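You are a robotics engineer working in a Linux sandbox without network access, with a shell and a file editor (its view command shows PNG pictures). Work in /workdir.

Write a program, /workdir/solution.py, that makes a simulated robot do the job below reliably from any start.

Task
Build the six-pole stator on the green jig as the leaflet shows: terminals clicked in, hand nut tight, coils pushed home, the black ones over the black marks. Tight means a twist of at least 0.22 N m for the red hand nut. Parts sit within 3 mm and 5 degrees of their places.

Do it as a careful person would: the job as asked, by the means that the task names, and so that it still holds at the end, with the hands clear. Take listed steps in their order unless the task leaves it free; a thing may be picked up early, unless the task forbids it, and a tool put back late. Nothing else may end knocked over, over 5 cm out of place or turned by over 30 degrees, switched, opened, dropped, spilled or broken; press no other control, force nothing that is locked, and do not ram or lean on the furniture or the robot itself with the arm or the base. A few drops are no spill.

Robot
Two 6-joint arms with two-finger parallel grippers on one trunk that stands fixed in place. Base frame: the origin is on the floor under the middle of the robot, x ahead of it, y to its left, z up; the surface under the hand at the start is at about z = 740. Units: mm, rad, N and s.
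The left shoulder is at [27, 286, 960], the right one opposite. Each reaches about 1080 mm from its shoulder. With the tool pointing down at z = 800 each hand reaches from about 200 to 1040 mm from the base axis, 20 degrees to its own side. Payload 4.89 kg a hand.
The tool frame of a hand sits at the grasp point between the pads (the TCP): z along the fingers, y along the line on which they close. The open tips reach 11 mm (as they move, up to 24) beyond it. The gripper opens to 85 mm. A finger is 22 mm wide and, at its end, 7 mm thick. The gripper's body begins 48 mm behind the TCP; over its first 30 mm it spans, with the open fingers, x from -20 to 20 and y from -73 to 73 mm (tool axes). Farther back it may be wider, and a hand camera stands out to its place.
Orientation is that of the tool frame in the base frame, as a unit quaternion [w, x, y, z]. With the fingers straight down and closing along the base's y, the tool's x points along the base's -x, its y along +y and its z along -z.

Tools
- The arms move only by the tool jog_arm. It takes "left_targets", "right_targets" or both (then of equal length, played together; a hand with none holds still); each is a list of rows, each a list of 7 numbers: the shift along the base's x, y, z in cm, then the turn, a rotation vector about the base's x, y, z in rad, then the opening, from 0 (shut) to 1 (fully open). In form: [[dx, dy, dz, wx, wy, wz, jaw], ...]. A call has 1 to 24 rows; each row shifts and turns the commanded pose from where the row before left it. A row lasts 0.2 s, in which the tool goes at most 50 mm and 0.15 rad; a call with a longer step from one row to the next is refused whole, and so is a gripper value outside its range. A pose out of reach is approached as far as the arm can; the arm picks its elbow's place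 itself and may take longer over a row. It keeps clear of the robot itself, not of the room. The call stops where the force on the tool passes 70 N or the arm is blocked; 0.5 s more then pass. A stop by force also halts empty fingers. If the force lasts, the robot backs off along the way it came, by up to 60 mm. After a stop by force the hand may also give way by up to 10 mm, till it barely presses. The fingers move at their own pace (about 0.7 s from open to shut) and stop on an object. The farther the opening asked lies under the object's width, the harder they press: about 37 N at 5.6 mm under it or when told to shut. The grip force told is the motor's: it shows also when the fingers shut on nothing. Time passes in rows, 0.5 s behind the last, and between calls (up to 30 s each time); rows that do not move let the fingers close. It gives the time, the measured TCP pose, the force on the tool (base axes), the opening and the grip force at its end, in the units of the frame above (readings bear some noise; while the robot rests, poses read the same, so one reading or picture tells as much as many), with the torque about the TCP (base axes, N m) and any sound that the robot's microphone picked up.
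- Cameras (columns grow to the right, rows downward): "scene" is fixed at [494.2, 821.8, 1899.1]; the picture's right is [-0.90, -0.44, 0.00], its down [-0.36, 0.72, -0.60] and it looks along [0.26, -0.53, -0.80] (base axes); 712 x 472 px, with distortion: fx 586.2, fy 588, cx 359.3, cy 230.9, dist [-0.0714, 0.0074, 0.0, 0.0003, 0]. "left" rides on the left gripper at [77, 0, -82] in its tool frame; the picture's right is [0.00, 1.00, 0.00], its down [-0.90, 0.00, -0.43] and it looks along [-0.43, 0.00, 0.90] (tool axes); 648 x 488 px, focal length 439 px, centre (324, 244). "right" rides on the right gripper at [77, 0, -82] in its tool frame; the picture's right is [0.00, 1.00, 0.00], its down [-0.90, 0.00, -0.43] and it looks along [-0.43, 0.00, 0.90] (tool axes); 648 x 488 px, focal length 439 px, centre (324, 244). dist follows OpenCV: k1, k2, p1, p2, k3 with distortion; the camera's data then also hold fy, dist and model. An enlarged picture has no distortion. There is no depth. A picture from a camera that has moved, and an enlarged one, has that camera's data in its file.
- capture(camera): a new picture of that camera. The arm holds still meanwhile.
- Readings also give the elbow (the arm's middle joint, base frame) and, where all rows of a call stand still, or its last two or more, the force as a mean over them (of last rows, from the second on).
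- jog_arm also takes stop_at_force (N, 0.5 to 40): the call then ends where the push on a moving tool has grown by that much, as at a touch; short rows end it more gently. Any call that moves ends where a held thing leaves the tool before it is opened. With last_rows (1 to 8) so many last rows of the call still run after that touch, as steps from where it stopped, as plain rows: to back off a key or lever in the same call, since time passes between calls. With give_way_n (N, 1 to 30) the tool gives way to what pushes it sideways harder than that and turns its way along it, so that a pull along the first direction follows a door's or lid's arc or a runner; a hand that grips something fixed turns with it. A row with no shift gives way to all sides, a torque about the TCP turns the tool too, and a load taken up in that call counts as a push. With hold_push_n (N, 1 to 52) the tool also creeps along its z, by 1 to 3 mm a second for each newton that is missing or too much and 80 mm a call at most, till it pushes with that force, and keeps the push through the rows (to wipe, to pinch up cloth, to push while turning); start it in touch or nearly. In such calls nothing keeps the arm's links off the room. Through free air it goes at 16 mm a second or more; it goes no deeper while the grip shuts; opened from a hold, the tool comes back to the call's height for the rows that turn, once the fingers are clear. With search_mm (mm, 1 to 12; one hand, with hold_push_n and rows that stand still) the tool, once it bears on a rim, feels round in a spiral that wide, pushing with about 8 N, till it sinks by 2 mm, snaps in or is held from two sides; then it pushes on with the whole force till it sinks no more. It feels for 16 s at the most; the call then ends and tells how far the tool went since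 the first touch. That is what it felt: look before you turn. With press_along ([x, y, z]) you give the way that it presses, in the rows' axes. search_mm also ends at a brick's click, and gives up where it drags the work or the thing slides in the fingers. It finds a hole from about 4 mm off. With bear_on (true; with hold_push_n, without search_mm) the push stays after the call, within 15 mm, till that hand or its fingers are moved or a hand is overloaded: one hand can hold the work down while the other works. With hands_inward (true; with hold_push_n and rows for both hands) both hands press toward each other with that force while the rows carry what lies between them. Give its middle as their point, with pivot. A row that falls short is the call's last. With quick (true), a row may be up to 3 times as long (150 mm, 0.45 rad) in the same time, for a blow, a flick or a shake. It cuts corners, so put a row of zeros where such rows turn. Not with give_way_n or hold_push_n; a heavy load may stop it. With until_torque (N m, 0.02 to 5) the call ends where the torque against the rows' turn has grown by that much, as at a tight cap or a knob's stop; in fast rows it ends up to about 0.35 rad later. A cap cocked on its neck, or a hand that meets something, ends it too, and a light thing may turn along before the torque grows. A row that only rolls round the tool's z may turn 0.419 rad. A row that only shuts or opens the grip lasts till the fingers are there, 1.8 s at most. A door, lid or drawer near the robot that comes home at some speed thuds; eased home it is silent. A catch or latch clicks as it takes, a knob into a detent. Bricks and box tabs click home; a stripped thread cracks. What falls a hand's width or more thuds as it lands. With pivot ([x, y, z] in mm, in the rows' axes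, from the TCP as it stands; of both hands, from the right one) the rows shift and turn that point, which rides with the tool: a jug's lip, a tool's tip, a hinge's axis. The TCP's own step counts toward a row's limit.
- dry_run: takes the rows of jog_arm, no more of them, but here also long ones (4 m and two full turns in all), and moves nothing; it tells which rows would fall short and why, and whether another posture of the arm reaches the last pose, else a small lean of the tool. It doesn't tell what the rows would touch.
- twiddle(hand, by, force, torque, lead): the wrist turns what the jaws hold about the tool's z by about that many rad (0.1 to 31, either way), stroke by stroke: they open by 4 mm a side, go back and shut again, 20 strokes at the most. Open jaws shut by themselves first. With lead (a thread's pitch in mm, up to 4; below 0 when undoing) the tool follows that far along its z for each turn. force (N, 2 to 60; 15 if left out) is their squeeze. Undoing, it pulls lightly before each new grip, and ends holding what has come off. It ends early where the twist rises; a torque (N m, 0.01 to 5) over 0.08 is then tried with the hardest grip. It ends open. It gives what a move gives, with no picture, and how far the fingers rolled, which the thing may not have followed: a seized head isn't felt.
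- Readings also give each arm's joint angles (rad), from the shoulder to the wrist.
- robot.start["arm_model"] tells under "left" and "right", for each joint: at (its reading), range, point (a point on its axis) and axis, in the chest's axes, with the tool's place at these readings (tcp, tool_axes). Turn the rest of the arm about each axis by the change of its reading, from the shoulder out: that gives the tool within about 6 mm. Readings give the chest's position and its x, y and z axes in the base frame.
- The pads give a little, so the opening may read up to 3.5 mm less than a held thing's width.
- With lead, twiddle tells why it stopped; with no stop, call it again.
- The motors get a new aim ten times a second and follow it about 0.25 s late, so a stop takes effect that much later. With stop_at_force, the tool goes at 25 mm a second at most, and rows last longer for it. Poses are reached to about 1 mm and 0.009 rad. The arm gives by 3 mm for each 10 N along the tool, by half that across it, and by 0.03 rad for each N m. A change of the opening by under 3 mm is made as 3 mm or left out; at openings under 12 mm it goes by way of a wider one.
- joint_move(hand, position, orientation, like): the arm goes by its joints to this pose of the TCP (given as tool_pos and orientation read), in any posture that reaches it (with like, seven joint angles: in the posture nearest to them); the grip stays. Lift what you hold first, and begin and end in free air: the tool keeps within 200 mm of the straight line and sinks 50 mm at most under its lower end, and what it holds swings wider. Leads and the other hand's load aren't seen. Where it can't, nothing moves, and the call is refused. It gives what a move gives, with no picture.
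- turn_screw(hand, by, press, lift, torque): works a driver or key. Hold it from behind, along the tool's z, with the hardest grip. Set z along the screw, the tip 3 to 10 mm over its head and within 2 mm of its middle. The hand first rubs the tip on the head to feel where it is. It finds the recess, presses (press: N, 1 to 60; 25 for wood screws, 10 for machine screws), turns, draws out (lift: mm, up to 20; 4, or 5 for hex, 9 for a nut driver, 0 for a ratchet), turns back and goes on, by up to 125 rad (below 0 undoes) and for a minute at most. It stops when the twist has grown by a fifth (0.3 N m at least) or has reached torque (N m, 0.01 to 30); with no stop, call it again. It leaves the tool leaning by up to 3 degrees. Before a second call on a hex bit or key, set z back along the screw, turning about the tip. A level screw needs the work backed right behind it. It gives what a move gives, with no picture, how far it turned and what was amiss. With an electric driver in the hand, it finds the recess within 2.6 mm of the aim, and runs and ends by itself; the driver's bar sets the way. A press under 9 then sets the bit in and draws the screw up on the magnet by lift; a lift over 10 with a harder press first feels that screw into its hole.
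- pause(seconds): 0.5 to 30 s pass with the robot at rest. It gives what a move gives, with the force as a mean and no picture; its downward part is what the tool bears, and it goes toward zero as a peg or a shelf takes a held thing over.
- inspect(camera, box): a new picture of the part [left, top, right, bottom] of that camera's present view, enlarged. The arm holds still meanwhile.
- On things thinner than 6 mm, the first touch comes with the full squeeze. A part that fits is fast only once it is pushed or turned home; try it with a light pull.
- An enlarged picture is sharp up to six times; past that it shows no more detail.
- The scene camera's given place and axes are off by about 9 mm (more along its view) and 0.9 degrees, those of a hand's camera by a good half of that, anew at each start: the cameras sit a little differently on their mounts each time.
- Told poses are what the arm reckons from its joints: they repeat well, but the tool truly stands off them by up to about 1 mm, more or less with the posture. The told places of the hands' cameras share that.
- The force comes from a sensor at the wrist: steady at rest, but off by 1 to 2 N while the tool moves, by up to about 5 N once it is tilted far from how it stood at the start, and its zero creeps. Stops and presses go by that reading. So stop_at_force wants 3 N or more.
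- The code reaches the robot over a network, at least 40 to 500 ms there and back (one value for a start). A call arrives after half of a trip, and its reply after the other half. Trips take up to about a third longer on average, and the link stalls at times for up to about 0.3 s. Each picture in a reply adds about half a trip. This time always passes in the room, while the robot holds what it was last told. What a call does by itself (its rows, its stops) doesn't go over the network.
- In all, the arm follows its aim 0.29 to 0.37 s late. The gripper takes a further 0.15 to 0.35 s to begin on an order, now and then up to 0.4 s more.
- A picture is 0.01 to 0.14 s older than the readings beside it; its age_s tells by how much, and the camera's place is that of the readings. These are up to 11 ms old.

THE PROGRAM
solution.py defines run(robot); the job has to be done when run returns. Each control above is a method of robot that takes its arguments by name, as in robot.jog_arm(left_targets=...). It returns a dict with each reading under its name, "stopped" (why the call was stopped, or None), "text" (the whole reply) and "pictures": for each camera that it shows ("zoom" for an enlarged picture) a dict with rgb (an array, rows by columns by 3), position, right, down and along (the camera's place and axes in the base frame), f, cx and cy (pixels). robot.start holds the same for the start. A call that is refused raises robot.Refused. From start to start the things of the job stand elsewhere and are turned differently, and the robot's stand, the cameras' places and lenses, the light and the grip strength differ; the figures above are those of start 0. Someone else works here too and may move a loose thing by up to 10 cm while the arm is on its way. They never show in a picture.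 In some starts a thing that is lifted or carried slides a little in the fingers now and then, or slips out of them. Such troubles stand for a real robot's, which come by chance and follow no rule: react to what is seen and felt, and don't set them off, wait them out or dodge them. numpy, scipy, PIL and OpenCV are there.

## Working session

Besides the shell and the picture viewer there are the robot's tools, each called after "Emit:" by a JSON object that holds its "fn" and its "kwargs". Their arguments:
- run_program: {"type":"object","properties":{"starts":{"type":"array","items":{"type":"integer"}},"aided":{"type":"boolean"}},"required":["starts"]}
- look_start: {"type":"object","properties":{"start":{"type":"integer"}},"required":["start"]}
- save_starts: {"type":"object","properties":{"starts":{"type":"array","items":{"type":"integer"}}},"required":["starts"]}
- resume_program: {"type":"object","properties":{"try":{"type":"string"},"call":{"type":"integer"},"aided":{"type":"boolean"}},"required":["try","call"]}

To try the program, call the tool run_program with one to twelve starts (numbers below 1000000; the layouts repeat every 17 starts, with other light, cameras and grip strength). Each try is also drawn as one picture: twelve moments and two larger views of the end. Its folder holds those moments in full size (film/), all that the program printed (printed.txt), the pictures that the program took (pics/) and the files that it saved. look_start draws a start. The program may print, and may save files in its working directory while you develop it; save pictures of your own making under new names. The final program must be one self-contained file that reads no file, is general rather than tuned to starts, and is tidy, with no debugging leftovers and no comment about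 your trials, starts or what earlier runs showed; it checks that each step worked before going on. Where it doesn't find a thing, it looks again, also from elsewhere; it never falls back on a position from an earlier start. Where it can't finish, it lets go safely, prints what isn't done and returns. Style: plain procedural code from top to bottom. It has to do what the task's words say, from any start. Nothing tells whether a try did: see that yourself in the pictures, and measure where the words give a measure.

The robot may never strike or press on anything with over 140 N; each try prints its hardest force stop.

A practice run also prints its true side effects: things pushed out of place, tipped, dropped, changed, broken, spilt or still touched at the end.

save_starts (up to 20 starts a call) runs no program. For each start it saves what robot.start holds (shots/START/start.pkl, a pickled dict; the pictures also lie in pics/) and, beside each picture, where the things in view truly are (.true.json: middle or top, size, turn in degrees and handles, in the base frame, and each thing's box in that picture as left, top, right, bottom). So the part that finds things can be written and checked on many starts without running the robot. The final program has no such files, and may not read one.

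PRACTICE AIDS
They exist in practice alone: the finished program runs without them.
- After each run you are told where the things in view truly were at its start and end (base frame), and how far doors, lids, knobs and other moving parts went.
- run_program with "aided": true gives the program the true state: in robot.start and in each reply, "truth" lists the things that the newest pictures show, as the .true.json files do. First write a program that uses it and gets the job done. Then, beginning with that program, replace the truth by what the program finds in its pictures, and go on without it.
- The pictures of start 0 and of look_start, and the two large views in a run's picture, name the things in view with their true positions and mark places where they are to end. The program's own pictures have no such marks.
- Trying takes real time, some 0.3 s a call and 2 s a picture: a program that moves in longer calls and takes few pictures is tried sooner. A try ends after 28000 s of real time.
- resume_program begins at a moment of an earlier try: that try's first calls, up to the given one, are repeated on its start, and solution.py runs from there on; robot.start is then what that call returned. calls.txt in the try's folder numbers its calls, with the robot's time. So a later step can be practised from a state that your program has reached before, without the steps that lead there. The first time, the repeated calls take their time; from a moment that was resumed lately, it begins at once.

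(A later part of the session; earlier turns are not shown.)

```bash
cd /workdir && cat src/e_survey.py src/f_find.py
```

```text
# ----------------------------------------------------------------------------
# Finding the jig, and by it how the hand cameras truly sit.
# ----------------------------------------------------------------------------

def nearer_hand(point):
    return min(HANDS, key=lambda hand: math.dist(arms[hand]["base"], point))


def view_from_above(point, distance=390.0, lean=0.0, swing=0.0):
    """A whole view of this point, or None if no hand can take one."""
    for hand in (nearer_hand(point), other(nearer_hand(point))):
        T = viewing_pose(hand, point, distance, 0.0, lean, swing)
        if T is not None:
            travel(hand, T, FULL_OPENING)
            return look(hand)
    return None


def overview(shift=(0, 0), lean=0.0):
    """Views that cover the table about the jig."""
    middle = np.r_[cell["jig"][:2, 3] + shift, cell["table"]]
    spots = [(x * side, y) for y, side in ((300, 1), (70, -1), (-150, 1), (-370, -1)) for x in (-125, 125)]
    return [view for view in (view_from_above(middle + (x, y, 0), lean=lean) for x, y in spots) if view]


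def table_relative(view):
    """The picture's colours as multiples of the table's."""
    if "relative" not in view:
        image = smooth_image(view) + 1
        sample = image[::4, ::4].reshape(-1, 3)
        sample = sample[(sample.min(1) > 0.62 * sample.max(1)) & (sample.sum(1) >= np.median(sample.sum(1)))]
        view["relative"] = image / (np.median(sample, 0) if len(sample) > 50 else 150.0).astype(np.float32)
    return view["relative"]


def blobs(view, mask, height):
    """Place, on a level plane, and seen area in square mm of each patch of the mask."""
    _, _, sizes, middles = cv2.connectedComponentsWithStats(mask.astype(np.uint8))
    found = []
    for size, middle in zip(sizes[1:, cv2.CC_STAT_AREA], middles[1:]):
        point = point_at(view, middle, height)
        if size >= 8 and np.linalg.norm(point - view["T"][:3, 3]) < 620:
            found.append((point, size * (project(view, point)[1] / view["f"]) ** 2))
    return found


def best_of(fits):
    return max(fits, key=lambda result: result[1], default=(None, 0.0))


def find_jig():
    """Looks over the table until it sees the jig. Returns its rough pose, or None."""
    for x, y in ((700, 100), (780, 200), (620, 0), (780, -100), (600, 300), (600, -280), (800, 420), (800, -380), (450, 0)):
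        view = view_from_above(np.array([x, y, cell["table"]]), 430)
        if view is None:
            continue
        red, green, blue = table_relative(view).transpose(2, 0, 1)
        for point, area in blobs(view, (green > 1.25 * red) & (green > 1.08 * blue), cell["table"] + 12):
            if 11000 < area < 28000:
                seat = np.r_[point[:2], cell["table"] + JIG_HEIGHT]
                results = seek(view, JIG, [pose(seat) @ spin(a * DEG) for a in range(0, 360, 4)], 35, 1.2)
                T, share = best_of(fit([view], JIG, T, (15, 15, 15, 0.02, 0.02, 0.1), (4, 3, 2, 1.2, 0.8)) for _, T in results[:4])
                if share > 0.6:
                    return T
    return None


def calibrate(hand, jig):
    """Looks at the jig from several sides and works out where the camera sits. Returns the jig's pose or None."""
    seen = []
    middle = place(jig, (0, 0, -5))
    for roll, lean, swing in ((0, -0.3, 0), (-1.2, 0, 0), (-2.2, 0.3, 0), (0, 0.6, 0.5), (0, 0.6, -0.5), (1.2, 0, 0), (2.2, 0.3, 0)):
        T = viewing_pose(hand, middle, 260, roll, lean, swing)
        if T is None or place(T, (0, 0, 11))[2] < cell["table"] + TRAVEL_HEIGHT:
            continue
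        travel(hand, T, FULL_OPENING)
        view = look(hand, middle, 80)
        for _, T in seek(view, JIG, [jig @ spin(a * DEG) for a in (-3, 0, 3)], 25)[:1]:
            T, share = fit([view], JIG, T, (15, 15, 15, 0.03, 0.03, 0.05), (3, 2, 1.2, 0.7, 0.4, 0.3))
            if share > 0.6:
                seen.append((view["tool"], inverse(view["T"]) @ T))
    if len(seen) < 4:
        return None

    def unpack(x):
        return pose(x[:3], turn(x[3:6])), jig @ pose(x[6:9], turn(x[9:12]))

    def misses(x):
        mount, T = unpack(x)
        errors = [inverse(T) @ tool @ CAMERA_MOUNT @ mount @ in_camera for tool, in_camera in seen]
        return np.concatenate([np.r_[E[:3, 3], 150 * turn_of(E[:3, :3])] / 0.2 for E in errors] + [x[:3] / 6, x[3:6] / 0.01])

    solved = least_squares(misses, np.zeros(12), loss="soft_l1")
    solved = least_squares(misses, solved.x, loss="cauchy", f_scale=2.0)
    arms[hand]["mount"], T = unpack(solved.x)
    return T


def locate_jig():
    """Finds the jig and makes both arms agree on its place."""
    rough = find_jig()
    by_right = None if rough is None else calibrate("right", rough)
    by_left = None if by_right is None else calibrate("left", rough)
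    if by_left is None:
        return False
    cell["jig"] = pose(by_left[:3, 3]) @ spin(math.atan2(by_left[1, 0], by_left[0, 0]))
    cell["table"] = by_left[2, 3] - JIG_HEIGHT
    arms["right"]["shift"] = (by_left - by_right)[:3, 3]
    return True


# ----------------------------------------------------------------------------
# Finding the fixtures and the loose parts. A part is a dict of kind and pose.
# ----------------------------------------------------------------------------

def middle_of(part):
    return place(part["T"], MIDDLES[part["kind"]])


def slabs_of(parts):
    return [piece for part in parts for piece in moved_slabs(SHAPES[part["kind"]]["slabs"], part["T"])]


def add_fixture(shape, T):
    cell["fixtures"] += moved_slabs(shape["slabs"], T)


def top_of(piece):
    return place(inverse(piece["back"]), piece["high"])[2]


def ground_under(point):
    """The point of the table, or of a low fixture on it, that lies under this one."""
    tops = [top_of(piece) for piece in cell["fixtures"] if outline_distance(piece, *place(piece["back"], point)[:2]) < 0]
    return np.r_[point[:2], max([cell["table"]] + [top for top in tops if top < cell["table"] + PEDESTAL_HEIGHT + 1])]


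def covered(view, slabs, point, margin=1.0):
    """Whether the line of sight through the point, down to the table, meets one of the slabs."""
    end = point_at(view, project(view, point)[0], cell["table"])
    return hidden(slabs, end[None], view["T"][:3, 3], margin)[0]


def find_fixtures(views):
    """Adds the jig, the leaflet and the racks to the things to keep clear of."""
    add_fixture(JIG, cell["jig"])
    level, flat = pose((0, 0, cell["table"])), (8, 8, 0.5, 0.001, 0.001, 0.05)
    leaflets = []
    for view in views:
        red, green, blue = table_relative(view).transpose(2, 0, 1)
        for point, area in blobs(view, (green > 1.35 * red) & (green > 1.1 * blue), cell["table"] + 44):
            if 600 < area < 5000 and not covered(view, cell["fixtures"], point):
                facing = shifted(level, point * [1, 1, 0]) @ spin(math.atan2(point[1], point[0]))
                guesses = [facing @ spin(a * DEG) @ pose((-22, y, 0)) for a in range(-36, 37, 4) for y in (121, -40)]
                leaflets += seek(view, LEAFLET, guesses, 30, 2.5)[:1]
    leaflets.sort(key=lambda result: -result[0])
    T, share = best_of(fit(views, LEAFLET, T, flat, (8, 5, 3, 2), most=200) for _, T in leaflets[:4])
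    if share > 0.35:
        add_fixture(LEAFLET, T)
    racks = [(score, T, view) for view in views
             for score, T in sweep(view, RACK, [level @ spin(a * DEG) for a in range(0, 180, 10)], 3.0, 2)[:6]]
    for _, T, view in sorted(racks, key=lambda result: -result[0])[:14]:
        if not covered(view, cell["fixtures"], T[:3, 3]):
            T, share = fit(views, RACK, T, flat, (4, 3, 2, 1.2), cell["fixtures"], most=200)
            if share > 0.45:
                add_fixture(RACK, T)


def rest_poses(kind, at, step):
    return [resting(kind, up, a * DEG, at) for up, period in RESTS[kind] for a in np.arange(0, max(period, 1), step)]


def colour_patches(view):
    """For each coloured kind, its pixels and the least and most area that it shows."""
    red, green, blue = table_relative(view).transpose(2, 0, 1)
    hue = (green - blue) / np.maximum(red - blue, 1e-3)
    warm = (red > 1.35 * blue) & (red > 0.2) & (red > green)
    grey = cv2.resize(green, None, fx=0.25, fy=0.25, interpolation=cv2.INTER_AREA)
    around = cv2.resize(cv2.medianBlur(np.clip(100 * grey, 0, 255).astype(np.uint8), 25), green.shape[::-1]) / 100
    copper = warm & (hue > 0.26) & (hue < 0.52)
    return [("plate", warm & (hue > 0.1) & (hue < 0.36) & (red < 2.5 * blue), 600, 2200),
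            ("nut", warm & (hue < 0.14), 300, 1600),
            ("copper coil", copper & (red > 2.7 * blue), 70, 900),
            ("black coil", (green < 0.5 * around) & (red < 1.2 * blue) & (green < 1.15 * blue), 130, 1100),
            ("terminal", warm & (hue > 0.52) & (hue < 0.85) & (red > 1.5 * blue), 50, 230),
            ("rivet", copper, 45, 200)]


def coil_kind(view, T):
    """Tells a coil's kind by the colour of its winding; None if that doesn't show."""
    spots = np.array([(x, 12.7 * y + 6 * z * s, 13.9 * z + 6 * y * s) for x in (-5, 0, 5) for s in (-1, 0, 1)
                      for y, z in ((1, 0), (-1, 0), (0, 1), (0, -1))])
    pixels = project(view, place(T, spots))[0]
    shown = in_frame(view, pixels) & ~hidden(slabs_of([dict(kind="black coil", T=T)]) + view["fingers"],
                                             place(T, spots), view["T"][:3, 3])
    red, green, blue = table_relative(view)[tuple(np.round(pixels[shown]).astype(int).T[::-1])].T
    if np.sum(red > 1.8 * blue) > max(2, 0.3 * len(red)):
        return "copper coil"
    return "black coil" if np.sum((green < 0.6) & (red < 1.3 * blue)) > max(3, 0.6 * len(red)) else None


def parts_in(view, kinds):
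    """The loose parts of these kinds that a whole view shows, roughly placed."""
    found = []
    cover = [piece for piece in cell["fixtures"] if top_of(piece) > cell["table"] + 15] + slabs_of(cell["built"])

    def is_free(point, margin=1.0):
        return (math.dist(point, cell["jig"][:3, 3]) < 600 and in_frame(view, project(view, point)[0], 12)
                and not covered(view, cover + view["fingers"], point, margin))

    def weigh(kind, guesses, least):
        T, share = best_of(fit([view], SHAPES[kind], T, (3, 3, 0.5, 0.01, 0.01, 0.1), (SIZES[kind] / 10 + 0.5, 1.5, 1.0),
                               cover, most=200) for T in guesses)
        kind = coil_kind(view, T) if share > least and "coil" in kind else kind
        if share > least and kind:
            found.append(dict(kind=kind, T=T, share=share, seen=view))
            cover.extend(slabs_of(found[-1:]))

    def sweep_for(kind, height, grain, least):
        yaws = np.arange(0, max(RESTS[kind][0][1], 1), 6) * DEG
        for score, T in sweep(view, SHAPES[kind], [pose((0, 0, cell["table"] + height)) @ spin(a) for a in yaws], grain, 4)[:12]:
            if score > 0.1 and is_free(place(T, MIDDLES[kind]), 15):
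                weigh(kind, [T], least)

    for part in cell["parts"]:
        if is_free(middle_of(part)):
            weigh(part["kind"], [part["T"]], 0.75)
    if "pack" in kinds:
        sweep_for("pack", PEDESTAL_HEIGHT, 3.0, 0.6)
    for kind, mask, least, most in colour_patches(view):
        for point, area in blobs(view, mask, cell["table"] + 14):
            if kind in kinds and least < area < most and is_free(point, 15 if kind == "plate" else 1):
                at = np.r_[point[:2], cell["table"] + PEDESTAL_HEIGHT] if kind == "plate" else ground_under(point)
                results = seek(view, SHAPES[kind], rest_poses(kind, at, 15), 0.5 * SIZES[kind] + 8, max(0.9, SIZES[kind] / 16))
                weigh(kind, [T for _, T in results[:3]], 0.68 if kind == "black coil" else 0.55)
    if "collar" in kinds:
        sweep_for("collar", 0, 1.5, 0.5)
    return found


def overlap(a, b):
    if math.dist(middle_of(a)[:2], middle_of(b)[:2]) < max(9, 0.55 * SIZES[a["kind"]], 0.55 * SIZES[b["kind"]]):
        return True
    return clearance(slabs_of([a]), place(b["T"], POINTS[b["kind"]][::5]), 1.0) < -2.0


def merit(part):
    """A large shape that fits is surer than a small one."""
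    return part["share"] + 0.2 * math.log(SIZES[part["kind"]])


def notice(view, kinds):
    """Enters what the view shows in the list of loose parts, and comes to doubt what it should show but doesn't."""
    for part in parts_in(view, kinds):
        rivals = [old for old in cell["parts"] if overlap(old, part)]
        if all(merit(part) > merit(old) - 0.15 * (old["kind"] == part["kind"]) for old in rivals):
            forget(*rivals)
            cell["parts"].append(part)
        for old in rivals:
            if old["kind"] == part["kind"]:
                old["seen"] = view
    for old in list(cell["parts"]):
        if old["seen"] is not view and in_plain_sight(view, middle_of(old), SIZES[old["kind"]]):
            old["share"] -= 0.2
            if old["share"] < 0.35:
                forget(old)


def in_plain_sight(view, point, size):
    pixel, depth = project(view, point)
    return depth < 450 and in_frame(view, pixel, 20 + size * view["f"] / depth) and not covered(view, view["fingers"], point, 10)


def forget(*parts):
    cell["parts"] = [part for part in cell["parts"] if not any(part is gone for gone in parts)]


def survey():
    views = overview()
    find_fixtures(views)
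    for view in views:
        notice(view, SHAPES)
    for part in cell["parts"]:
        if part["kind"] in ("pack", "plate"):
            add_fixture(PEDESTAL, pose(np.r_[part["T"][:2, 3], cell["table"]]))


# ----------------------------------------------------------------------------
# Close looks.
# ----------------------------------------------------------------------------

def keyed(views, kind, T):
    """Of the turns that look alike, the one that has the keyway where the views show it."""
    if kind not in ("pack", "plate"):
        return T
    top = pose((0, 0, POINTS[kind][:, 2].max()))
    turns = [T @ spin(a * DEG) for a in range(0, 360, RESTS[kind][0][1])]
    return max(turns, key=lambda P: fit(views, KEYWAY, P @ top, [0.05] * 3 + [0.001] * 3, (0.3,))[1])


def examine(part):
    """Looks at a part from two sides. Returns it with its true pose, or None if it isn't there."""
    kind, point = part["kind"], middle_of(part)
    hand = "left" if kind != "terminal" and reachable("left", pose(point, DOWN), 0.96) else nearer_hand(point)
    T = viewing_pose(hand, point, 235)
    if T is None:
        return None
    travel(hand, T, FULL_OPENING)
    notice(look(hand), SHAPES)
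    near = [old for old in cell["parts"] if old["kind"] == kind and math.dist(middle_of(old), point) < 30]
    if not near:
        return None
    part = min(near, key=lambda old: math.dist(middle_of(old), point))
    point, size = middle_of(part), SIZES[kind]
    views = [look(hand, point, size + 8)]
    for swing in (0.6, -0.6, 0.0):
        T = viewing_pose(hand, point, 235, 0.0, 0.45, swing * (1 if hand == "left" else -1))
        if T is not None:
            travel(hand, T)
            views.append(look(hand, point, size + 8))
            break
    forget(part)
    cover = slabs_of(cell["built"] + [old for old in cell["parts"] if old["share"] > 0.7])
    at = np.r_[point[:2], part["T"][2, 3]] if kind in ("pack", "plate") else ground_under(point)
    results = seek(views[0], SHAPES[kind], rest_poses(kind, at, 4 if kind == "pack" else 10), 9, size / 25, cover)
    reach = np.array([size / 8 + 1.5, 2.0, 1.2, 0.7, 0.4, 0.3])
    fits = []
    for _, T in results[:4]:
        T = fit(views[:1], SHAPES[kind], T, (2, 2, 0.5, 0.02, 0.02, 0.1), reach[2:], cover, most=300)[0]
        fits.append(fit(views, SHAPES[kind], triangulated(views, kind, T, cover), (2, 2, 2, 0.1, 0.1, 0.1), reach[2:], cover))
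    T, share = best_of(fits)
    if share < 0.55:
        return None
    T, rise = settled(kind, keyed(views, kind, T))
    part = dict(kind=kind, T=T, rise=rise, share=1.0, seen=None)
    cell["parts"].append(part)
    return part


def settled(kind, T):
    """The pose made to rest on the ground if it nearly does, and how much higher the part was seen."""
    middle = place(T, MIDDLES[kind])
    for up, _ in RESTS[kind]:
        if abs(up[2]) < 0.9 and kind in ("rivet", "terminal", "collar"):
            up = unit(T[2, :3] * [1, 1, 0]) * up[0] + up[2] * Z
        if T[2, :3] @ up > math.cos(4 * DEG):
            R = turn_between(T[:3, :3] @ up, Z) @ T[:3, :3]
            T = pose(middle - R @ MIDDLES[kind], R)
    rise = place(T, POINTS[kind])[:, 2].min() - ground_under(middle)[2]
    return (shifted(T, -rise * Z), rise) if abs(rise) < 2.0 else (T, 0.0)


def triangulated(views, kind, T, cover):
    """Slides the pose along the first view's line of sight to where the last view shows the part too."""
    ray = unit(place(T, MIDDLES[kind]) - views[0]["T"][:3, 3])
    guesses = [shifted(T, ray * d) for d in np.arange(-16, 17, 1.0)]
    results = seek(views[-1], SHAPES[kind], guesses, 0.5, 0.7, cover) if len(views) > 1 else []
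    return results[0][1] if results else T
```

```bash
cd /workdir && cat src/g_plan.py src/h_handle.py
```

```text
# ----------------------------------------------------------------------------
# Choosing how to hold a part. A grip is the tool's pose in the part's frame.
# ----------------------------------------------------------------------------

def grips(uses, point, width, axes, approaches, asides, depths, cost=0.0):
    """Grips that close along the axes. Approach 0 comes from above; the tips pass the point by a depth."""
    family = []
    for axis in axes:
        for angle in approaches:
            along = turn(angle * DEG * axis) @ (-Z if abs(axis[2]) < 0.5 else -X)
            across = np.cross(axis, along)
            for aside in asides:
                for rank, depth in enumerate(depths):
                    tcp = point + aside * across + (depth - tip_reach(width - 2)) * along
                    family.append(dict(uses=uses, G=pose(tcp, np.array([across, axis, along]).T), width=width,
                                       cost=cost + abs(aside) / 8 + rank / 2))
    return family


def headings(first, step):
    return [heading(a * DEG) for a in range(first, 360, step)]


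def spins(step):
    return np.array([spin(a * DEG) for a in range(0, 360, step)])


ALL_ROUND, SLIGHT, SIDEWAYS = range(0, 360, 15), (0, 15, -15, 30, -30), range(45, 316, 15)
COIL_GRIPS = (grips("build shift", 0 * Z, 26.9, [Y], SLIGHT, [0], [4, -2])
              + grips("shift", 0 * Z, 26.9, [Y], ALL_ROUND, [0], [2, -3, -7], 0.5)
              + grips("shift", 0 * Z, 20.0, [X], ALL_ROUND, [0], [2, -3, -7], 0.5)
              + grips("shift", 0 * Z, 29.0, [Z], ALL_ROUND, [0], [2, -3], 1.0))
GRIPS = {
    "pack": grips("build shift", 2.3 * Z, 64.6, headings(30, 60), [0], [0], [3.0, 1.5]),
    "rivet": (grips("build shift", 22 * Z, 9.4, [Y], (*SLIGHT, 45, -45), [0, 5, -5], [3.5, 2.5])
              + grips("take", 22 * Z, 9.4, [Y], [0], [0], [3.5])
              + grips("give", 12 * Z, 5.0, [Y], (81.5, -81.5), [7, -7], [2.6, 2.0])
              + grips("shift", 12 * Z, 5.0, [Y], SIDEWAYS, [0, 5, -5, 8, -8], [2.5, 1.6], 1.0)
              + grips("shift", 12 * Z, 24.0, [Z, -Z], (0, 15, 30), [0, 7, -7], [2.0], 2.5)),
    "plate": (grips("build shift", 3 * Z, 55.0, headings(0, 15), [0], [0], [2.2])
              + grips("shift", 3 * Z, 55.0, headings(0, 30), SLIGHT[1:], [7, -7], [1.2], 1.0)),
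    "terminal": (grips("build take", 15 * Z, 8.8, [Y], [0], [0], [4.0])
                 + grips("give", -1.8 * Z, 8.8, [Y], (90, -90), [0], [3.6, 2.8])
                 + grips("shift", 9.5 * Z, 8.8, [Y], SIDEWAYS, [0, 4, -4, 8, -8], [3.6, 2.8, 2.0])
                 + grips("shift", 9.5 * Z, 19.0, [Z, -Z], (0, 15, 30), [0, 7.5, -7.5], [3.0, 2.0], 1.5)),
    "collar": (grips("build shift", 14 * Z, 32.0, [Y], SLIGHT, [0], [4, 1])
               + grips("shift", 10 * Z, 32.0, [Y], ALL_ROUND, [0], [4, 1], 0.5)),
    "nut": (grips("build shift", 14 * Z, 35.4, [heading(30 * DEG)], [0], [0], [4, 1])
            + grips("shift", 14 * Z, 35.4, [heading(30 * DEG)], ALL_ROUND, [0], [5, 2], 0.5)),
    "black coil": COIL_GRIPS,
    "copper coil": COIL_GRIPS,
}

# The turns that leave a part as it was.
HALF_TURNS = np.array([np.eye(4)] + [pose(R=turn(math.pi * axis)) for axis in (X, Y, Z)])
SYMMETRIES = {"pack": spins(360), "rivet": spins(15), "plate": spins(360), "terminal": spins(15), "collar": spins(15),
              "nut": spins(60), "black coil": HALF_TURNS, "copper coil": HALF_TURNS}

# The sides up, best first, with which a part may be set down to be gripped anew.
SET_DOWN = {"pack": [Z], "rivet": [RESTS["rivet"][1][0]], "plate": [Z], "terminal": [X], "collar": [Z], "nut": [Z, Y],
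            "black coil": [Z], "copper coil": [Z]}


def grips_for(kind, use):
    return sorted((grip for grip in GRIPS[kind] if use in grip["uses"]), key=lambda grip: grip["cost"])


def surroundings(part=None):
    """The slabs of what is fixed or built, and those of the other loose parts."""
    return cell["fixtures"] + slabs_of(cell["built"]), slabs_of([old for old in cell["parts"] if old is not part])


def opening_with_room(T, width, around, care):
    """An opening with which the gripper can come down to this pose and close there, and the room it leaves."""
    fixed, loose = around
    for opening in (min(FULL_OPENING, width + 13), width + 6):
        wide = place(T, gripper_points(opening))
        points = np.vstack([place(T, gripper_points(width - 2)), wide, wide + 14 * Z, wide + 30 * Z])
        if points[:, 2].min() > cell["table"] + 0.4:
            room = min(clearance(fixed, points, 6.0) - 0.5, clearance(loose, points, 8.0) - care)
            if room > 0:
                return opening, room
    return None, 0.0


def suits(kind, grip):
    """Whether the fingers, as they close, meet the part at the grip's width and not before."""
    if "suits" not in grip:
        grip["suits"] = clearance(SHAPES[kind]["slabs"], place(grip["G"], gripper_points(grip["width"] + 1)), 1.0) > -0.3
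    return grip["suits"]


def best_hold(hand, grip, poses, around, care, most=50 * DEG, bound=99.0):
    """Of these poses of a part, the one at which the hand holds it best by this grip; None if there is none."""
    tools = poses @ grip["G"]
    tilt = np.arccos(np.clip(-tools[:, 2, 2], -1, 1))
    stretch, roll = posture(hand, tools)
    costs = tilt / (15 * DEG) + np.abs(roll) / 6 + np.maximum(stretch - 0.95, 0) * 25
    best = None
    for k in np.argsort(costs):
        if costs[k] > (best["cost"] if best else bound) - 0.2:
            break
        if tilt[k] < most and 0.3 < stretch[k] < 0.985 and abs(roll[k]) < ROLL_LIMIT - 0.1:
            opening, room = opening_with_room(tools[k], grip["width"], around, care)
            cost = costs[k] + max(0.0, 3 - room) / 3 + (0.7 if opening and opening < grip["width"] + 8 else 0)
            if opening and (best is None or cost < best["cost"]):
                best = dict(hand=hand, grip=grip, T=poses[k], opening=opening, cost=cost)
    return best


def best_move(part, use, targets, care):
    """The best pair of holds that takes the part from where it is to one of the target poses, or None."""
    kind, around, best, least = part["kind"], surroundings(part), None, 99.0
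    for grip in grips_for(kind, use):
        for hand in HANDS:
            cost = grip["cost"] + 0.4 * (hand != "left")
            if cost < least and suits(kind, grip):
                start = best_hold(hand, grip, part["T"] @ SYMMETRIES[kind], around, care, bound=least - cost)
                end = start and best_hold(hand, grip, targets, around, care, bound=least - cost - start["cost"])
                if end and cost + start["cost"] + end["cost"] < least:
                    best, least = (start, end), cost + start["cost"] + end["cost"]
    return best


def release_poses(step):
    return cell["jig"] @ step["seat"] @ pose(step["way"] * step["release"]) @ SYMMETRIES[step["kind"]]


def meeting_pose(giver, give, take):
    """Where a part is held for the handover: ahead of the robot, with both tools leaning down toward it."""
    a, b = give["G"][:3, 2], take["G"][:3, 2]
    up, leftward = -unit(a + b), unit(a - b) * (1 if giver == "right" else -1)
    return pose((cell["jig"][0, 3] - 170, 0, cell["table"] + 110), np.array([np.cross(leftward, up), leftward, up]))


def best_handover(part, targets, care):
    """Holds for one hand to pick the part up, and for the other to take it over and to seat it; or None."""
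    kind, around, options = part["kind"], surroundings(part), []
    for giver in HANDS:
        for take in grips_for(kind, "take"):
            end = best_hold(other(giver), take, targets, around, care, 10 * DEG)
            for give in grips_for(kind, "give") if end else ():
                start = suits(kind, give) and best_hold(giver, give, part["T"] @ SYMMETRIES[kind], around, care, 25 * DEG)
                meeting = meeting_pose(giver, give, take)
                for turned_take in (take["G"], spin(math.pi) @ take["G"]) if start else ():
                    if reachable(giver, meeting @ give["G"]) and reachable(other(giver), meeting @ turned_take):
                        camera_below = (meeting @ turned_take)[2, 0] < 0
                        cost = give["cost"] + start["cost"] + end["cost"] + 2 * camera_below + (giver == "left")
                        options.append((cost, start, dict(T=meeting, grip=dict(take, G=turned_take)), end))
    return min(options, key=lambda option: option[0])[1:] if options else None


def free_spot(part):
    """A clear spot of the table, before the jig, that both hands reach."""
    fixed, loose = surroundings(part)
    spots = [np.r_[cell["jig"][:2, 3] + (x, y), cell["table"]] for x in (-150, -180, -210) for y in range(-240, 121, 30)]
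    spots = [spot for spot in spots if all(reachable(hand, pose(spot + 20 * Z, DOWN), 0.93) for hand in HANDS)]
    return max(spots, key=lambda spot: clearance(fixed + loose, spot[None] + 8 * Z, 85.0) - 0.05 * abs(spot[1]))


def best_shift(part, care):
    """Holds that set the part down at a free spot, if possible with its best side up; or None."""
    kind, spot = part["kind"], free_spot(part)
    for up in SET_DOWN[kind]:
        targets = np.concatenate([resting(kind, up, a * DEG, spot + 0.8 * Z) @ SYMMETRIES[kind] for a in range(0, 360, 30)])
        holds = best_move(part, "shift", targets, care)
        if holds:
            return holds
    return None


# ----------------------------------------------------------------------------
# Picking up, handing over and setting down. A hold names a hand, its grip,
# the opening that it needs and the pose T of the part.
# ----------------------------------------------------------------------------

HOVER = 30.0


def holding(hold):
    width = hold["grip"]["width"]
    return max(0.8, width - 5.5) < opening_of(hold["hand"]) < width + 3


def feel_to(hand, waypoints, force=5.0, step=1.5):
    """Moves slowly until it feels this force. Returns how far it stays short of the last waypoint."""
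    way = unit((waypoints[-1] - (waypoints[-2] if len(waypoints) > 1 else arms[hand]["aim"]))[:3, 3])
    jog(hand, waypoints, step=step, stop_at_force=force)
    return (waypoints[-1] - tool_pose(hand))[:3, 3] @ way


def pick_up(part, hold):
    """Takes a last look, comes down on the part, grips and lifts it. Returns whether the hand holds it."""
    hand, kind, G = hold["hand"], part["kind"], hold["grip"]["G"]
    T = shifted(hold["T"], part["rise"] * Z)
    travel(hand, shifted(T @ G, HOVER * Z), hold["opening"])
    view = look(hand, place(T, MIDDLES[kind]), SIZES[kind] + 6)
    T, share = fit([view], SHAPES[kind], T, (2, 2, 0.3, 0.003, 0.003, 0.05), cover=surroundings(part)[1])
    if share < 0.55:
        return False
    sync(hand)
    short = feel_to(hand, [shifted(T @ G, (HOVER - 8) * Z), T @ G], step=2.0)
    if short > 2.5:
        move_by(hand, HOVER * Z)
        return False
    if cell["reply"]["stopped"]:
        move_by(hand, 0.8 * Z)
    set_opening(hand, 0)
    forget(part)
    if holding(hold):
        move_by(hand, HOVER * Z, step=6.0)
    return holding(hold)


def held_pose(view, kind, G):
    """Where the view shows the part in the fingers, and how well; it may have slid or swung between the pads."""
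    axes, T = view["tool"][:3, :3], view["tool"] @ inverse(G)
    spread = (2.0, 0.4, 1.0, 0.02, 0.08, 0.03)
    best = fit([view], SHAPES[kind], T, spread, axes=axes)
    if best[1] < 0.7:
        pads = view["tool"] @ pose((0, 0, tip_reach(opening_of(view["hand"])) - 3))
        guesses = [pads @ pose((0, 0, z), turn(a * DEG * Y)) @ inverse(pads) @ T for a in range(-48, 49, 6) for z in (0, 4)]
        results = seek(view, SHAPES[kind], guesses, 8, SIZES[kind] / 25, plane=axes[:, 2])
        best = best_of([best] + [fit([view], SHAPES[kind], T, (3, 0.4, 3, 0.02, 0.08, 0.03), axes=axes) for _, T in results[:4]])
    return best


def true_grip(hold, kind):
    """Looks at the part in the fingers. Returns the grip as it is, or None if the part doesn't show there."""
    hand, G = hold["hand"], hold["grip"]["G"]
    view = look(hand, place(tool_pose(hand) @ inverse(G), MIDDLES[kind]), SIZES[kind] + 8)
    T, share = held_pose(view, kind, G)
    return inverse(T) @ view["tool"] if share > 0.5 else None


def let_go(hold):
    set_opening(hold["hand"], hold["opening"])
    move_by(hold["hand"], HOVER * Z)
    sync(hold["hand"])


def set_down(kind, hold):
    """Carries the part to the hold's pose on the table and lets it go. Returns whether it got there."""
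    hand = hold["hand"]
    travel(hand, shifted(hold["T"] @ hold["grip"]["G"], HOVER * Z))
    if not holding(hold):
        return False
    G = true_grip(hold, kind)
    G = hold["grip"]["G"] if G is None else G
    sync(hand)
    feel_to(hand, [shifted(hold["T"] @ G, (HOVER - 8) * Z), shifted(hold["T"] @ G, -1.0 * Z)], 4.0, 2.0)
    arrived = holding(hold)
    let_go(hold)
    if arrived:
        cell["parts"].append(dict(kind=kind, T=hold["T"], share=1.0, seen=None))
    return arrived


def hand_over(kind, give, meeting, take):
    """Passes the part from one hand to the other. Returns whether the other has it."""
    giver, taker = give["hand"], take["hand"]
    T, G = meeting["T"], meeting["grip"]["G"]
    travel(giver, T @ give["grip"]["G"], height=90.0)
    held = true_grip(give, kind) if holding(give) else None
    if held is None:
        return False
    T = tool_pose(giver) @ inverse(held)
    arms[giver]["busy"] = True
    travel(taker, T @ G @ pose((0, 0, -60)), take["grip"]["width"] + 12)
    arms[giver]["busy"] = False
    fingers = finger_slabs(tool_pose(giver), opening_of(giver))
    for distance in (24, 10):
        jog(taker, [T @ G @ pose((0, 0, -distance))], step=10.0, rest=2)
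        view = look(taker, place(T, MIDDLES[kind]), 18)
        guesses = [P for _, P in seek(view, SHAPES[kind], [T], 4, 0.3, fingers, T[:3, 2])]
        T, share = best_of(fit([view], SHAPES[kind], P, (1.5, 1.5, 1.5, 0.02, 0.02, 0.02), cover=fingers) for P in guesses + [T])
        sync(taker)
    taken = share > 0.5 and holding(give) and feel_to(taker, [T @ G @ pose((0, 0, -6)), T @ G]) < 2.0
    if taken:
        set_opening(taker, 0)
        taken = holding(take)
    if taken:
        set_opening(giver, give["grip"]["width"] + 10)
        move_by(giver, -50 * tool_pose(giver)[:3, 2])
    else:
        set_opening(taker, take["grip"]["width"] + 12)
        move_by(taker, -60 * tool_pose(taker)[:3, 2])
    return taken
```

```bash
cd /workdir && cat src/i_build.py dev/dbg.py dev/res.sh dev/mk.sh; ls runs runs/010_start0
```

```text
# ----------------------------------------------------------------------------
# Building. A step gives a part's seat in the jig's frame, the way in the seat's
# frame from which it comes, and at what distances it is let go and first meets
# the work.
# ----------------------------------------------------------------------------

def steps():
    def step(kind, seat, release, entry, way=Z):
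        return dict(kind=kind, seat=seat, release=release, entry=entry, way=way)

    return ([step("pack", pose(k * PACK_HEIGHT * Z), 2.0, MANDREL_TOP - k * PACK_HEIGHT) for k in range(3)]
            + [step("rivet", pose(hole + (STACK_TOP - 20) * Z), 9.0, 20.0) for hole in RIVET_HOLES]
            + [step("plate", pose(STACK_TOP * Z), 0.0, MANDREL_TOP - STACK_TOP)]
            + [step("terminal", pose(hole + (PLATE_TOP - 5) * Z), 0.0, 5.0) for hole in TERMINAL_HOLES]
            + [step("collar", pose(PLATE_TOP * Z), 6.0, STUD_TOP - PLATE_TOP),
               step("nut", pose(COLLAR_TOP * Z), STUD_TOP - COLLAR_TOP - 2, STUD_TOP - COLLAR_TOP)]
            + [step("copper coil" if angle % 180 else "black coil", spin(angle * DEG) @ pose((38, 0, STACK_TOP / 2)), 7.0, 25.0, X)
               for angle in (0, 180, 60, 120, 240, 300)])


def seat_in(view, step, cover):
    """The step's seat as this view shows the work that is to take the part."""
    taker = {"rivet": "pack", "terminal": "plate", "black coil": "pack", "copper coil": "pack"}.get(step["kind"])
    base = [part for part in cell["built"] if part["kind"] == taker][-1:]
    shape, T = (SHAPES[taker], base[0]["T"]) if base else (JIG, cell["jig"])
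    cover = cover + slabs_of([part for part in cell["built"] if not base or part is not base[0]])
    cover += moved_slabs(JIG["slabs"], cell["jig"]) if base else []
    found, share = fit([view], shape, T, (1.0, 1.0, 0.5, 0.002, 0.002, 0.02 if base else 0.005), (1.6, 1.0, 0.6, 0.4, 0.3), cover)
    return (found @ inverse(T) if share > 0.4 else np.eye(4)) @ cell["jig"] @ step["seat"]


def line_up(step, hold):
    """Brings the part just before its seat, by looking at both. Returns the tool's pose for the seated part."""
    hand, kind = hold["hand"], step["kind"]
    variant = pose(-step["way"] * step["release"]) @ inverse(cell["jig"] @ step["seat"]) @ hold["T"]
    before = pose(step["way"] * (step["entry"] + 4.0))
    seat, G = cell["jig"] @ step["seat"], hold["grip"]["G"]
    travel(hand, lifted(seat @ before @ variant @ G, TRAVEL_HEIGHT))
    G = true_grip(hold, kind) if holding(hold) else None
    if G is None:
        return None
    sync(hand)
    for attempt in range(4):
        target = seat @ before @ variant @ G
        if not reachable(hand, target, 0.995):
            return None
        rise = max(0.0, arms[hand]["aim"][2, 3] - target[2, 3]) if attempt == 0 else 0.0
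        if feel_to(hand, [shifted(target, rise * Z), target], 6.0, 5.0) > 3.0 or not holding(hold):
            return None
        view = look(hand, place(seat, MIDDLES[kind] + step["way"] * step["entry"] * 0.7), max(SIZES[kind] + 12, 34))
        T, share = held_pose(view, kind, G)
        if share < 0.45:
            return None
        G = inverse(T) @ view["tool"]
        seat = seat_in(view, step, slabs_of([dict(kind=kind, T=T)]))
        sync(hand)
        miss = inverse(seat @ before @ variant) @ T
        if np.linalg.norm(np.cross(miss[:3, 3], variant[:3, :3].T @ step["way"])) < 1.2 and gap(miss, np.eye(4))[1] < 2.5 * DEG:
            break
    return seat @ variant @ G


def way_of(step):
    return (cell["jig"] @ step["seat"])[:3, :3] @ step["way"]


def slide_in(step, hold):
    """Slides the held part on to where it can be let go. Returns whether it got there."""
    hand, way = hold["hand"], way_of(step)
    for attempt in range(3):
        seated = line_up(step, hold)
        if seated is None:
            return False
        beyond, force = {"terminal": (9.0, 26.0), "plate": (2.0, 6.0), "nut": (4.0, 4.0)}.get(step["kind"], (0.0, 8.0))
        short = feel_to(hand, [shifted(seated, way * (step["entry"] + 1.0)), shifted(seated, way * (step["release"] - beyond))],
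                        force, 1.2) - beyond
        if not holding(hold):
            return False
        if short < (2.5 if step["kind"] == "nut" else 1.5):
            return True
        jog(hand, [shifted(seated, way * (step["entry"] + 4.0))], step=4.0)
    return False


def seated_gap(hand, step):
    """How far the part is short of its seat, as the hand's camera sees it; None if it doesn't show there."""
    kind, nominal = step["kind"], cell["jig"] @ step["seat"]
    view = look(hand, place(nominal, MIDDLES[kind]), max(SIZES[kind] + 12, 34))
    seat = seat_in(view, step, slabs_of([dict(kind=kind, T=nominal)]))
    cover = slabs_of(cell["built"]) + moved_slabs(JIG["slabs"], cell["jig"])
    turns = spins(360) if kind != "nut" else [spin(a * DEG) for a in range(0, 60, 4)]
    guesses = [seat @ pose(step["way"] * d) @ S for d in np.arange(0, step["entry"], 1.5) for S in turns]
    spread = (*(0.3 + 1.2 * step["way"]), 0.02, 0.02, 0.03)
    results = seek(view, SHAPES[kind], guesses, 0.3, 0.4, cover)[:3]
    T, share = best_of(fit([view], SHAPES[kind], T, spread, (1.0, 0.6, 0.4, 0.3), cover, seat[:3, :3])
                       for T in guesses[:1] + [T for _, T in results])
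    return (T - seat)[:3, 3] @ way_of(step) if share > 0.5 else None


def tighten(hold):
    """Runs the nut down the stud and makes it tight. Returns whether the twist was reached."""
    hand = hold["hand"]
    for _ in range(6):
        cell["reply"] = cell["robot"].twiddle(hand=hand, by=31, force=15, torque=0.3, lead=1.25)
        sync(hand)
        arms[hand]["opening"] = opening_of(hand)
        if cell["reply"]["stopped"]:
            return True
    return False


def press_home(step, short):
    """Pushes a coil along its pole with the fingers astride the pole."""
    seat, way = cell["jig"] @ step["seat"], way_of(step)
    push = dict(G=pose((21, 0, tip_reach(16) - 4), DOWN), width=16.0)
    for hand in HANDS:
        for G in (push["G"], push["G"] @ spin(math.pi)):
            T = seat @ G
            if reachable(hand, shifted(T, way * (short + 6)), 0.98) and reachable(hand, T, 0.98):
                travel(hand, shifted(T, way * (short + 6)), 16.0, height=JIG_HEIGHT + 70)
                feel_to(hand, [shifted(T, -way * 8)], 32.0, 1.2)
                move_by(hand, way * 10)
                move_by(hand, (HOVER + 10) * Z)
                sync(hand)
                return hand
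    return None


def finish(step, hold):
    """Lets go of the part, brings it home and looks whether it sits. Returns whether it does."""
    hand, kind = hold["hand"], step["kind"]
    if kind == "nut":
        tighten(hold)
    let_go(hold)
    if "coil" in kind:
        hand = press_home(step, step["release"])
    short = seated_gap(hand, step)
    print(f"{kind}: gap {short}")
    return short is not None and short < 1.5


def search(kind):
    for view in overview():
        notice(view, SHAPES)


def do_step(step):
    kind = step["kind"]
    for attempt in range(8):
        known = [part for part in cell["parts"] if part["kind"] == kind]
        if not known:
            search(kind)
            continue
        part = examine(max(known, key=lambda part: part["share"]))
        if part is None:
            continue
        targets = release_poses(step)
        holds = best_move(part, "build", targets, 2.0) or best_handover(part, targets, 2.0)
        if not holds:
            holds = best_shift(part, 2.0) or best_shift(part, -2.0)
            if holds and pick_up(part, holds[0]):
                set_down(kind, holds[1])
            continue
        if not pick_up(part, holds[0]) or (len(holds) == 3 and not hand_over(kind, *holds)):
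            return False
        if slide_in(step, holds[-1]) and finish(step, holds[-1]):
            cell["built"].append(dict(kind=kind, T=cell["jig"] @ step["seat"]))
            return True
        return False
    return False


def run(robot):
    set_up(robot)
    if not locate_jig():
        print("Not done: the jig wasn't found.")
        return
    survey()
    for step in steps():
        if not do_step(step):
            print("Not done:", step["kind"])
            break
    for hand in HANDS:
        park(hand)


# ---- development logging (not part of the final program) ----
import pickle as _pk, time as _tm, sys as _sys, os as _os
from PIL import Image as _Im
np.set_printoptions(precision=2,suppress=True,linewidth=200)
_D=dict(depth=0,n=0,calls=0,log=None,last=None)
def _p(*a):
    if _D['log'] is None: _D['log']=open('trace.txt','w')
    print(' '*_D['depth']+' '.join(str(x) for x in a),file=_D['log'],flush=True)
def _ps(T):
    J=cell['jig'] if cell.get('jig') is not None else np.eye(4)
    return f"{T[:3,3].round(2)} r{(turn_of(T[:3,:3])/DEG).round(1)}"
def _s(x):
    if isinstance(x,np.ndarray) and x.shape==(4,4): return _ps(x)
    if isinstance(x,np.ndarray) and x.size>6: return 'arr'
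    if isinstance(x,dict) and 'grip' in x:
        T=x['T']@x['grip']['G']; G=x['grip']['G']
        return f"<{x.get('hand')} w{x['grip']['width']} o{x.get('opening')} c{x.get('cost',0):.1f} tilt{math.degrees(math.acos(min(1,-T[2,2]))):.0f} tool{T[:3,3].round()} G{G[:3,3].round(1)}>"
    if isinstance(x,dict) and 'seat' in x: return f"<step {x['kind']} {x['seat'][:3,3].round()}>"
    if isinstance(x,dict) and 'kind' in x: return f"<{x['kind']} {middle_of(x).round(1)} up{x['T'][2,:3].round(2)} s{x.get('share',0):.2f} rise{x.get('rise',0):.2f}>"
    if isinstance(x,dict) and 'rgb' in x: return f"view{x.get('id')}"
    if isinstance(x,(tuple,list)): return '('+', '.join(_s(y) for y in x[:4])+')'
    if isinstance(x,dict): return '{}'
    if isinstance(x,float): return f'{x:.2f}'
    return str(x)
def _trace(name,args=True):
    f=globals().get(name)
    if f is None: return
    def g(*a,**k):
        _p(f"> {name}",*([_s(x) for x in a] if args else []),f"t={cell['reply'].get('time_s')} call={_D['calls']}"); _D['depth']+=1; t=_tm.process_time()
        try: r=f(*a,**k)
        finally: _D['depth']-=1
        _p(f"< {name}",_s(r),f"cpu{_tm.process_time()-t:.0f}"); return r
    globals()[name]=g
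for _n in _os.environ.get('TR','locate_jig survey examine pick_up true_grip set_down hand_over line_up slide_in seated_gap tighten press_home finish search do_step recover salvage check_all').split(): _trace(_n)
for _n in 'best_move best_handover best_shift'.split(): _trace(_n,False)
_look=look
def look(*a,**k):
    v=_look(*a,**k); v['id']=_D['n']; _D['n']+=1; v['call']=_D['calls']; return v
_fit=fit
def fit(views,shape,start,spread,*a,**k):
    T,share=_fit(views,shape,start,spread,*a,**k)
    who=_sys._getframe(1).f_code.co_qualname.split('.')[0]
    if who in('examine','pick_up','held_pose','hand_over','seat_in','seated_gap','keyed') or who.startswith('see_'):
        name=[n for n,s in SHAPES.items() if s is shape]; name=name[0] if name else 'jig' if shape is JIG else 'shape'
        if who!='keyed' and not(who=='examine' and len(views)==1):
            _p(f"fit[{who}] {name} v{views[-1].get('id')} share {share:.2f} moved {(T-start)[:3,3].round(2)} {(turn_of(T[:3,:3]@start[:3,:3].T)/DEG).round(1)}")
        cover=k.get('cover',a[1] if len(a)>1 else ())
        for v in views:
            best=v.setdefault('marks',{})
            if share>best.get(name,(-1,))[0]:
                best[name]=(share,project(v,place(T,visible_edges(v,shape,T,cover)[0]))[0])
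                im=np.ascontiguousarray(v['rgb']).copy()
                for i,(sh,px) in enumerate(best.values()):
                    for u,w in px: cv2.circle(im,(int(u*16),int(w*16)),10,[(255,0,255),(0,255,255),(0,255,0)][i%3],-1,cv2.LINE_AA,4)
                cv2.putText(im,f"v{v.get('id')} {who} "+' '.join(f'{n} {b[0]:.2f}' for n,b in best.items()),(4,16),0,.55,(255,255,0),2)
                _os.makedirs('ov',exist_ok=True); _Im.fromarray(im).save(f"ov/{v.get('id'):03d}.jpg",quality=85)
    return T,share
_run=run
def run(robot):
    for name in('jog_arm','twiddle','capture','inspect','pause','joint_move'):
        def w(f=getattr(robot,name),name=name,**k):
            r=f(**k); _D['calls']+=1
            if name in('capture','inspect'): return r
            h='left' if 'left_targets' in k or k.get('hand')=='left' else 'right'
            extra=[l for l in r['text'].split('\n') if not l.startswith(('time_s','left_','right_','chest','left joints','right joints'))]
            opts={a:b for a,b in k.items() if 'targets' not in a}
            if opts or extra or r['stopped'] or (name=='jog_arm' and len(k[h+'_targets'])==1):
                _p(f"#{_D['calls']} {name} {h} {opts} pos{r[h+'_tool_pos']} F{r[h+'_contact_force']} M{r[h+'_wrist_torque']} open {r[h+'_opening']} g{r[h+'_gripper_force']} stop={r['stopped']}",' | '.join(extra))
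            return r
        setattr(robot,name,w)
    _do=globals()['do_step']
    def do_step(step):
        _os.makedirs('st',exist_ok=True)
        strip=lambda L:[{k:v for k,v in p.items() if k!='seen'} for p in L]
        _pk.dump(dict(arms=arms,table=cell['table'],jig=cell['jig'],parts=strip(cell['parts']),built=strip(cell['built']),fix=_D.get('fix'),calls=_D['calls']),open(f"st/{len(cell['built']):02d}.pkl",'wb'))
        if not cell['built']:
            for p in cell['parts']: _p('known',_s(p))
        return _do(step)
    globals()['do_step']=do_step
    _add=globals()['add_fixture']
    def add_fixture(shape,T):
        n=[k for k in('JIG','LEAFLET','RACK','PEDESTAL') if globals()[k] is shape][0]; _D.setdefault('fix',[]).append((n,T)); _p('fixture',n,_ps(T)); _add(shape,T)
    globals()['add_fixture']=add_fixture
    if 'RESUME' in globals():
        st=_pk.loads(RESUME)
        def _set_up(robot):
            cell.update(robot=robot,reply=robot.start,parts=[dict(p,seen=None) for p in st['parts']],fixtures=[],built=st['built'],table=st['table'],jig=st['jig'],heard=0)
            arms.update(st['arms']); _D['calls']=st['calls']
            for n,T in st['fix']: add_fixture(globals()[n],T)
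            if 'pictures' not in robot.start or 'left' not in robot.start['pictures']: robot.start['pictures']={h:robot.capture(camera=h)['pictures'][h] for h in HANDS}
            cell['reply']=robot.pause(seconds=0.5)
        _steps=steps
        globals().update(set_up=_set_up,locate_jig=lambda:True,survey=lambda:None,steps=lambda:_steps()[len(st['built']):globals().get('UNTIL',99)])
    _run(robot)
#!/bin/bash
# res.sh RUN STEP [UNTIL]: solution.py that resumes before that step; prints the call number
cd /workdir; python3 - "$@" <<'P'
import sys,pickle,base64
b=open(f'runs/{sys.argv[1]}/st/{int(sys.argv[2]):02d}.pkl','rb').read()
open('/tmp/res.py','w').write(f"\nimport base64\nRESUME=base64.b64decode('{base64.b64encode(b).decode()}')\nUNTIL={sys.argv[3] if len(sys.argv)>3 else 99}\n")
print('call',pickle.loads(b)['calls'])
P
dev/mk.sh dev/dbg.py /tmp/res.py
#!/bin/bash
cd /workdir; cat src/[a-y]_*.py "$@" > solution.py; python3 -c "import solution"
runs:
002_start0
003_start0
004_start0
005_start0
006_start0
006_start6
007_start0
007_start1
007_start2
007_start3
007_start4
007_start5
007_start6
007_start7
007_start8
008_start10
008_start11
008_start12
008_start13
008_start14
008_start15
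008_start16
008_start9
009_start0
010_start0

runs/010_start0:
calls.txt
film
film.png
ov
pics
printed.txt
solution.py
st
trace.txt
```

```bash
cd /workdir && cat runs/010_start0/printed.txt | head -40; wc runs/010_start0/trace.txt; grep -n -i -E "twiddle|click|sound" runs/010_start0/trace.txt | cut -c1-520
```

```text
pack: gap 0.03559460506994583
pack: gap 0.03474367097282993
pack: gap 0.018821912748194336
rivet: gap -0.03899216973195507
rivet: gap 0.8228295098417675
rivet: gap 0.6547477612608645
plate: gap 0.46371867746495354
terminal: gap 0.05584245595491666
terminal: gap 0.20001085890226022
terminal: gap 0.80284279390537
collar: gap 0.15532690960242235
nut: gap -0.1872569971556004
black coil: gap 0.01503534170952302
black coil: gap -0.3851462377859828
copper coil: gap -0.2551888471805814
copper coil: gap -0.35751840457944467
copper coil: gap -0.3853545000936804
copper coil: gap 0.026803504800777152
  886 11973 75498 runs/010_start0/trace.txt
555:   #349 twiddle left {'hand': 'left', 'by': 31, 'force': 15, 'torque': 0.3, 'lead': 1.25} pos[820.0, 99.9, 858.6] F[0.1, 0.2, -0.3] M[-0.06, 0.02, 0.03] open 48.0 g0.0 stop=None fingers rolled: 17.977 | strokes: 7
556:   #350 twiddle left {'hand': 'left', 'by': 31, 'force': 15, 'torque': 0.3, 'lead': 1.25} pos[820.2, 99.6, 856.8] F[0.2, 0.5, -0.2] M[-0.09, 0.03, 0.02] open 48.0 g0.0 stop=None fingers rolled: 15.708 | strokes: 6
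557:   #351 twiddle left {'hand': 'left', 'by': 31, 'force': 15, 'torque': 0.3, 'lead': 1.25} pos[820.1, 99.4, 855.7] F[0.4, 0.0, -0.5] M[0.0, 0.06, 0.0] open 48.0 g0.0 stop=the twist at the wrist rose to the torque asked for fingers rolled: 4.538 | strokes: 4 | stopped: the twist at the wrist rose to the torque asked for
```

View /workdir/runs/010_start0/film.png

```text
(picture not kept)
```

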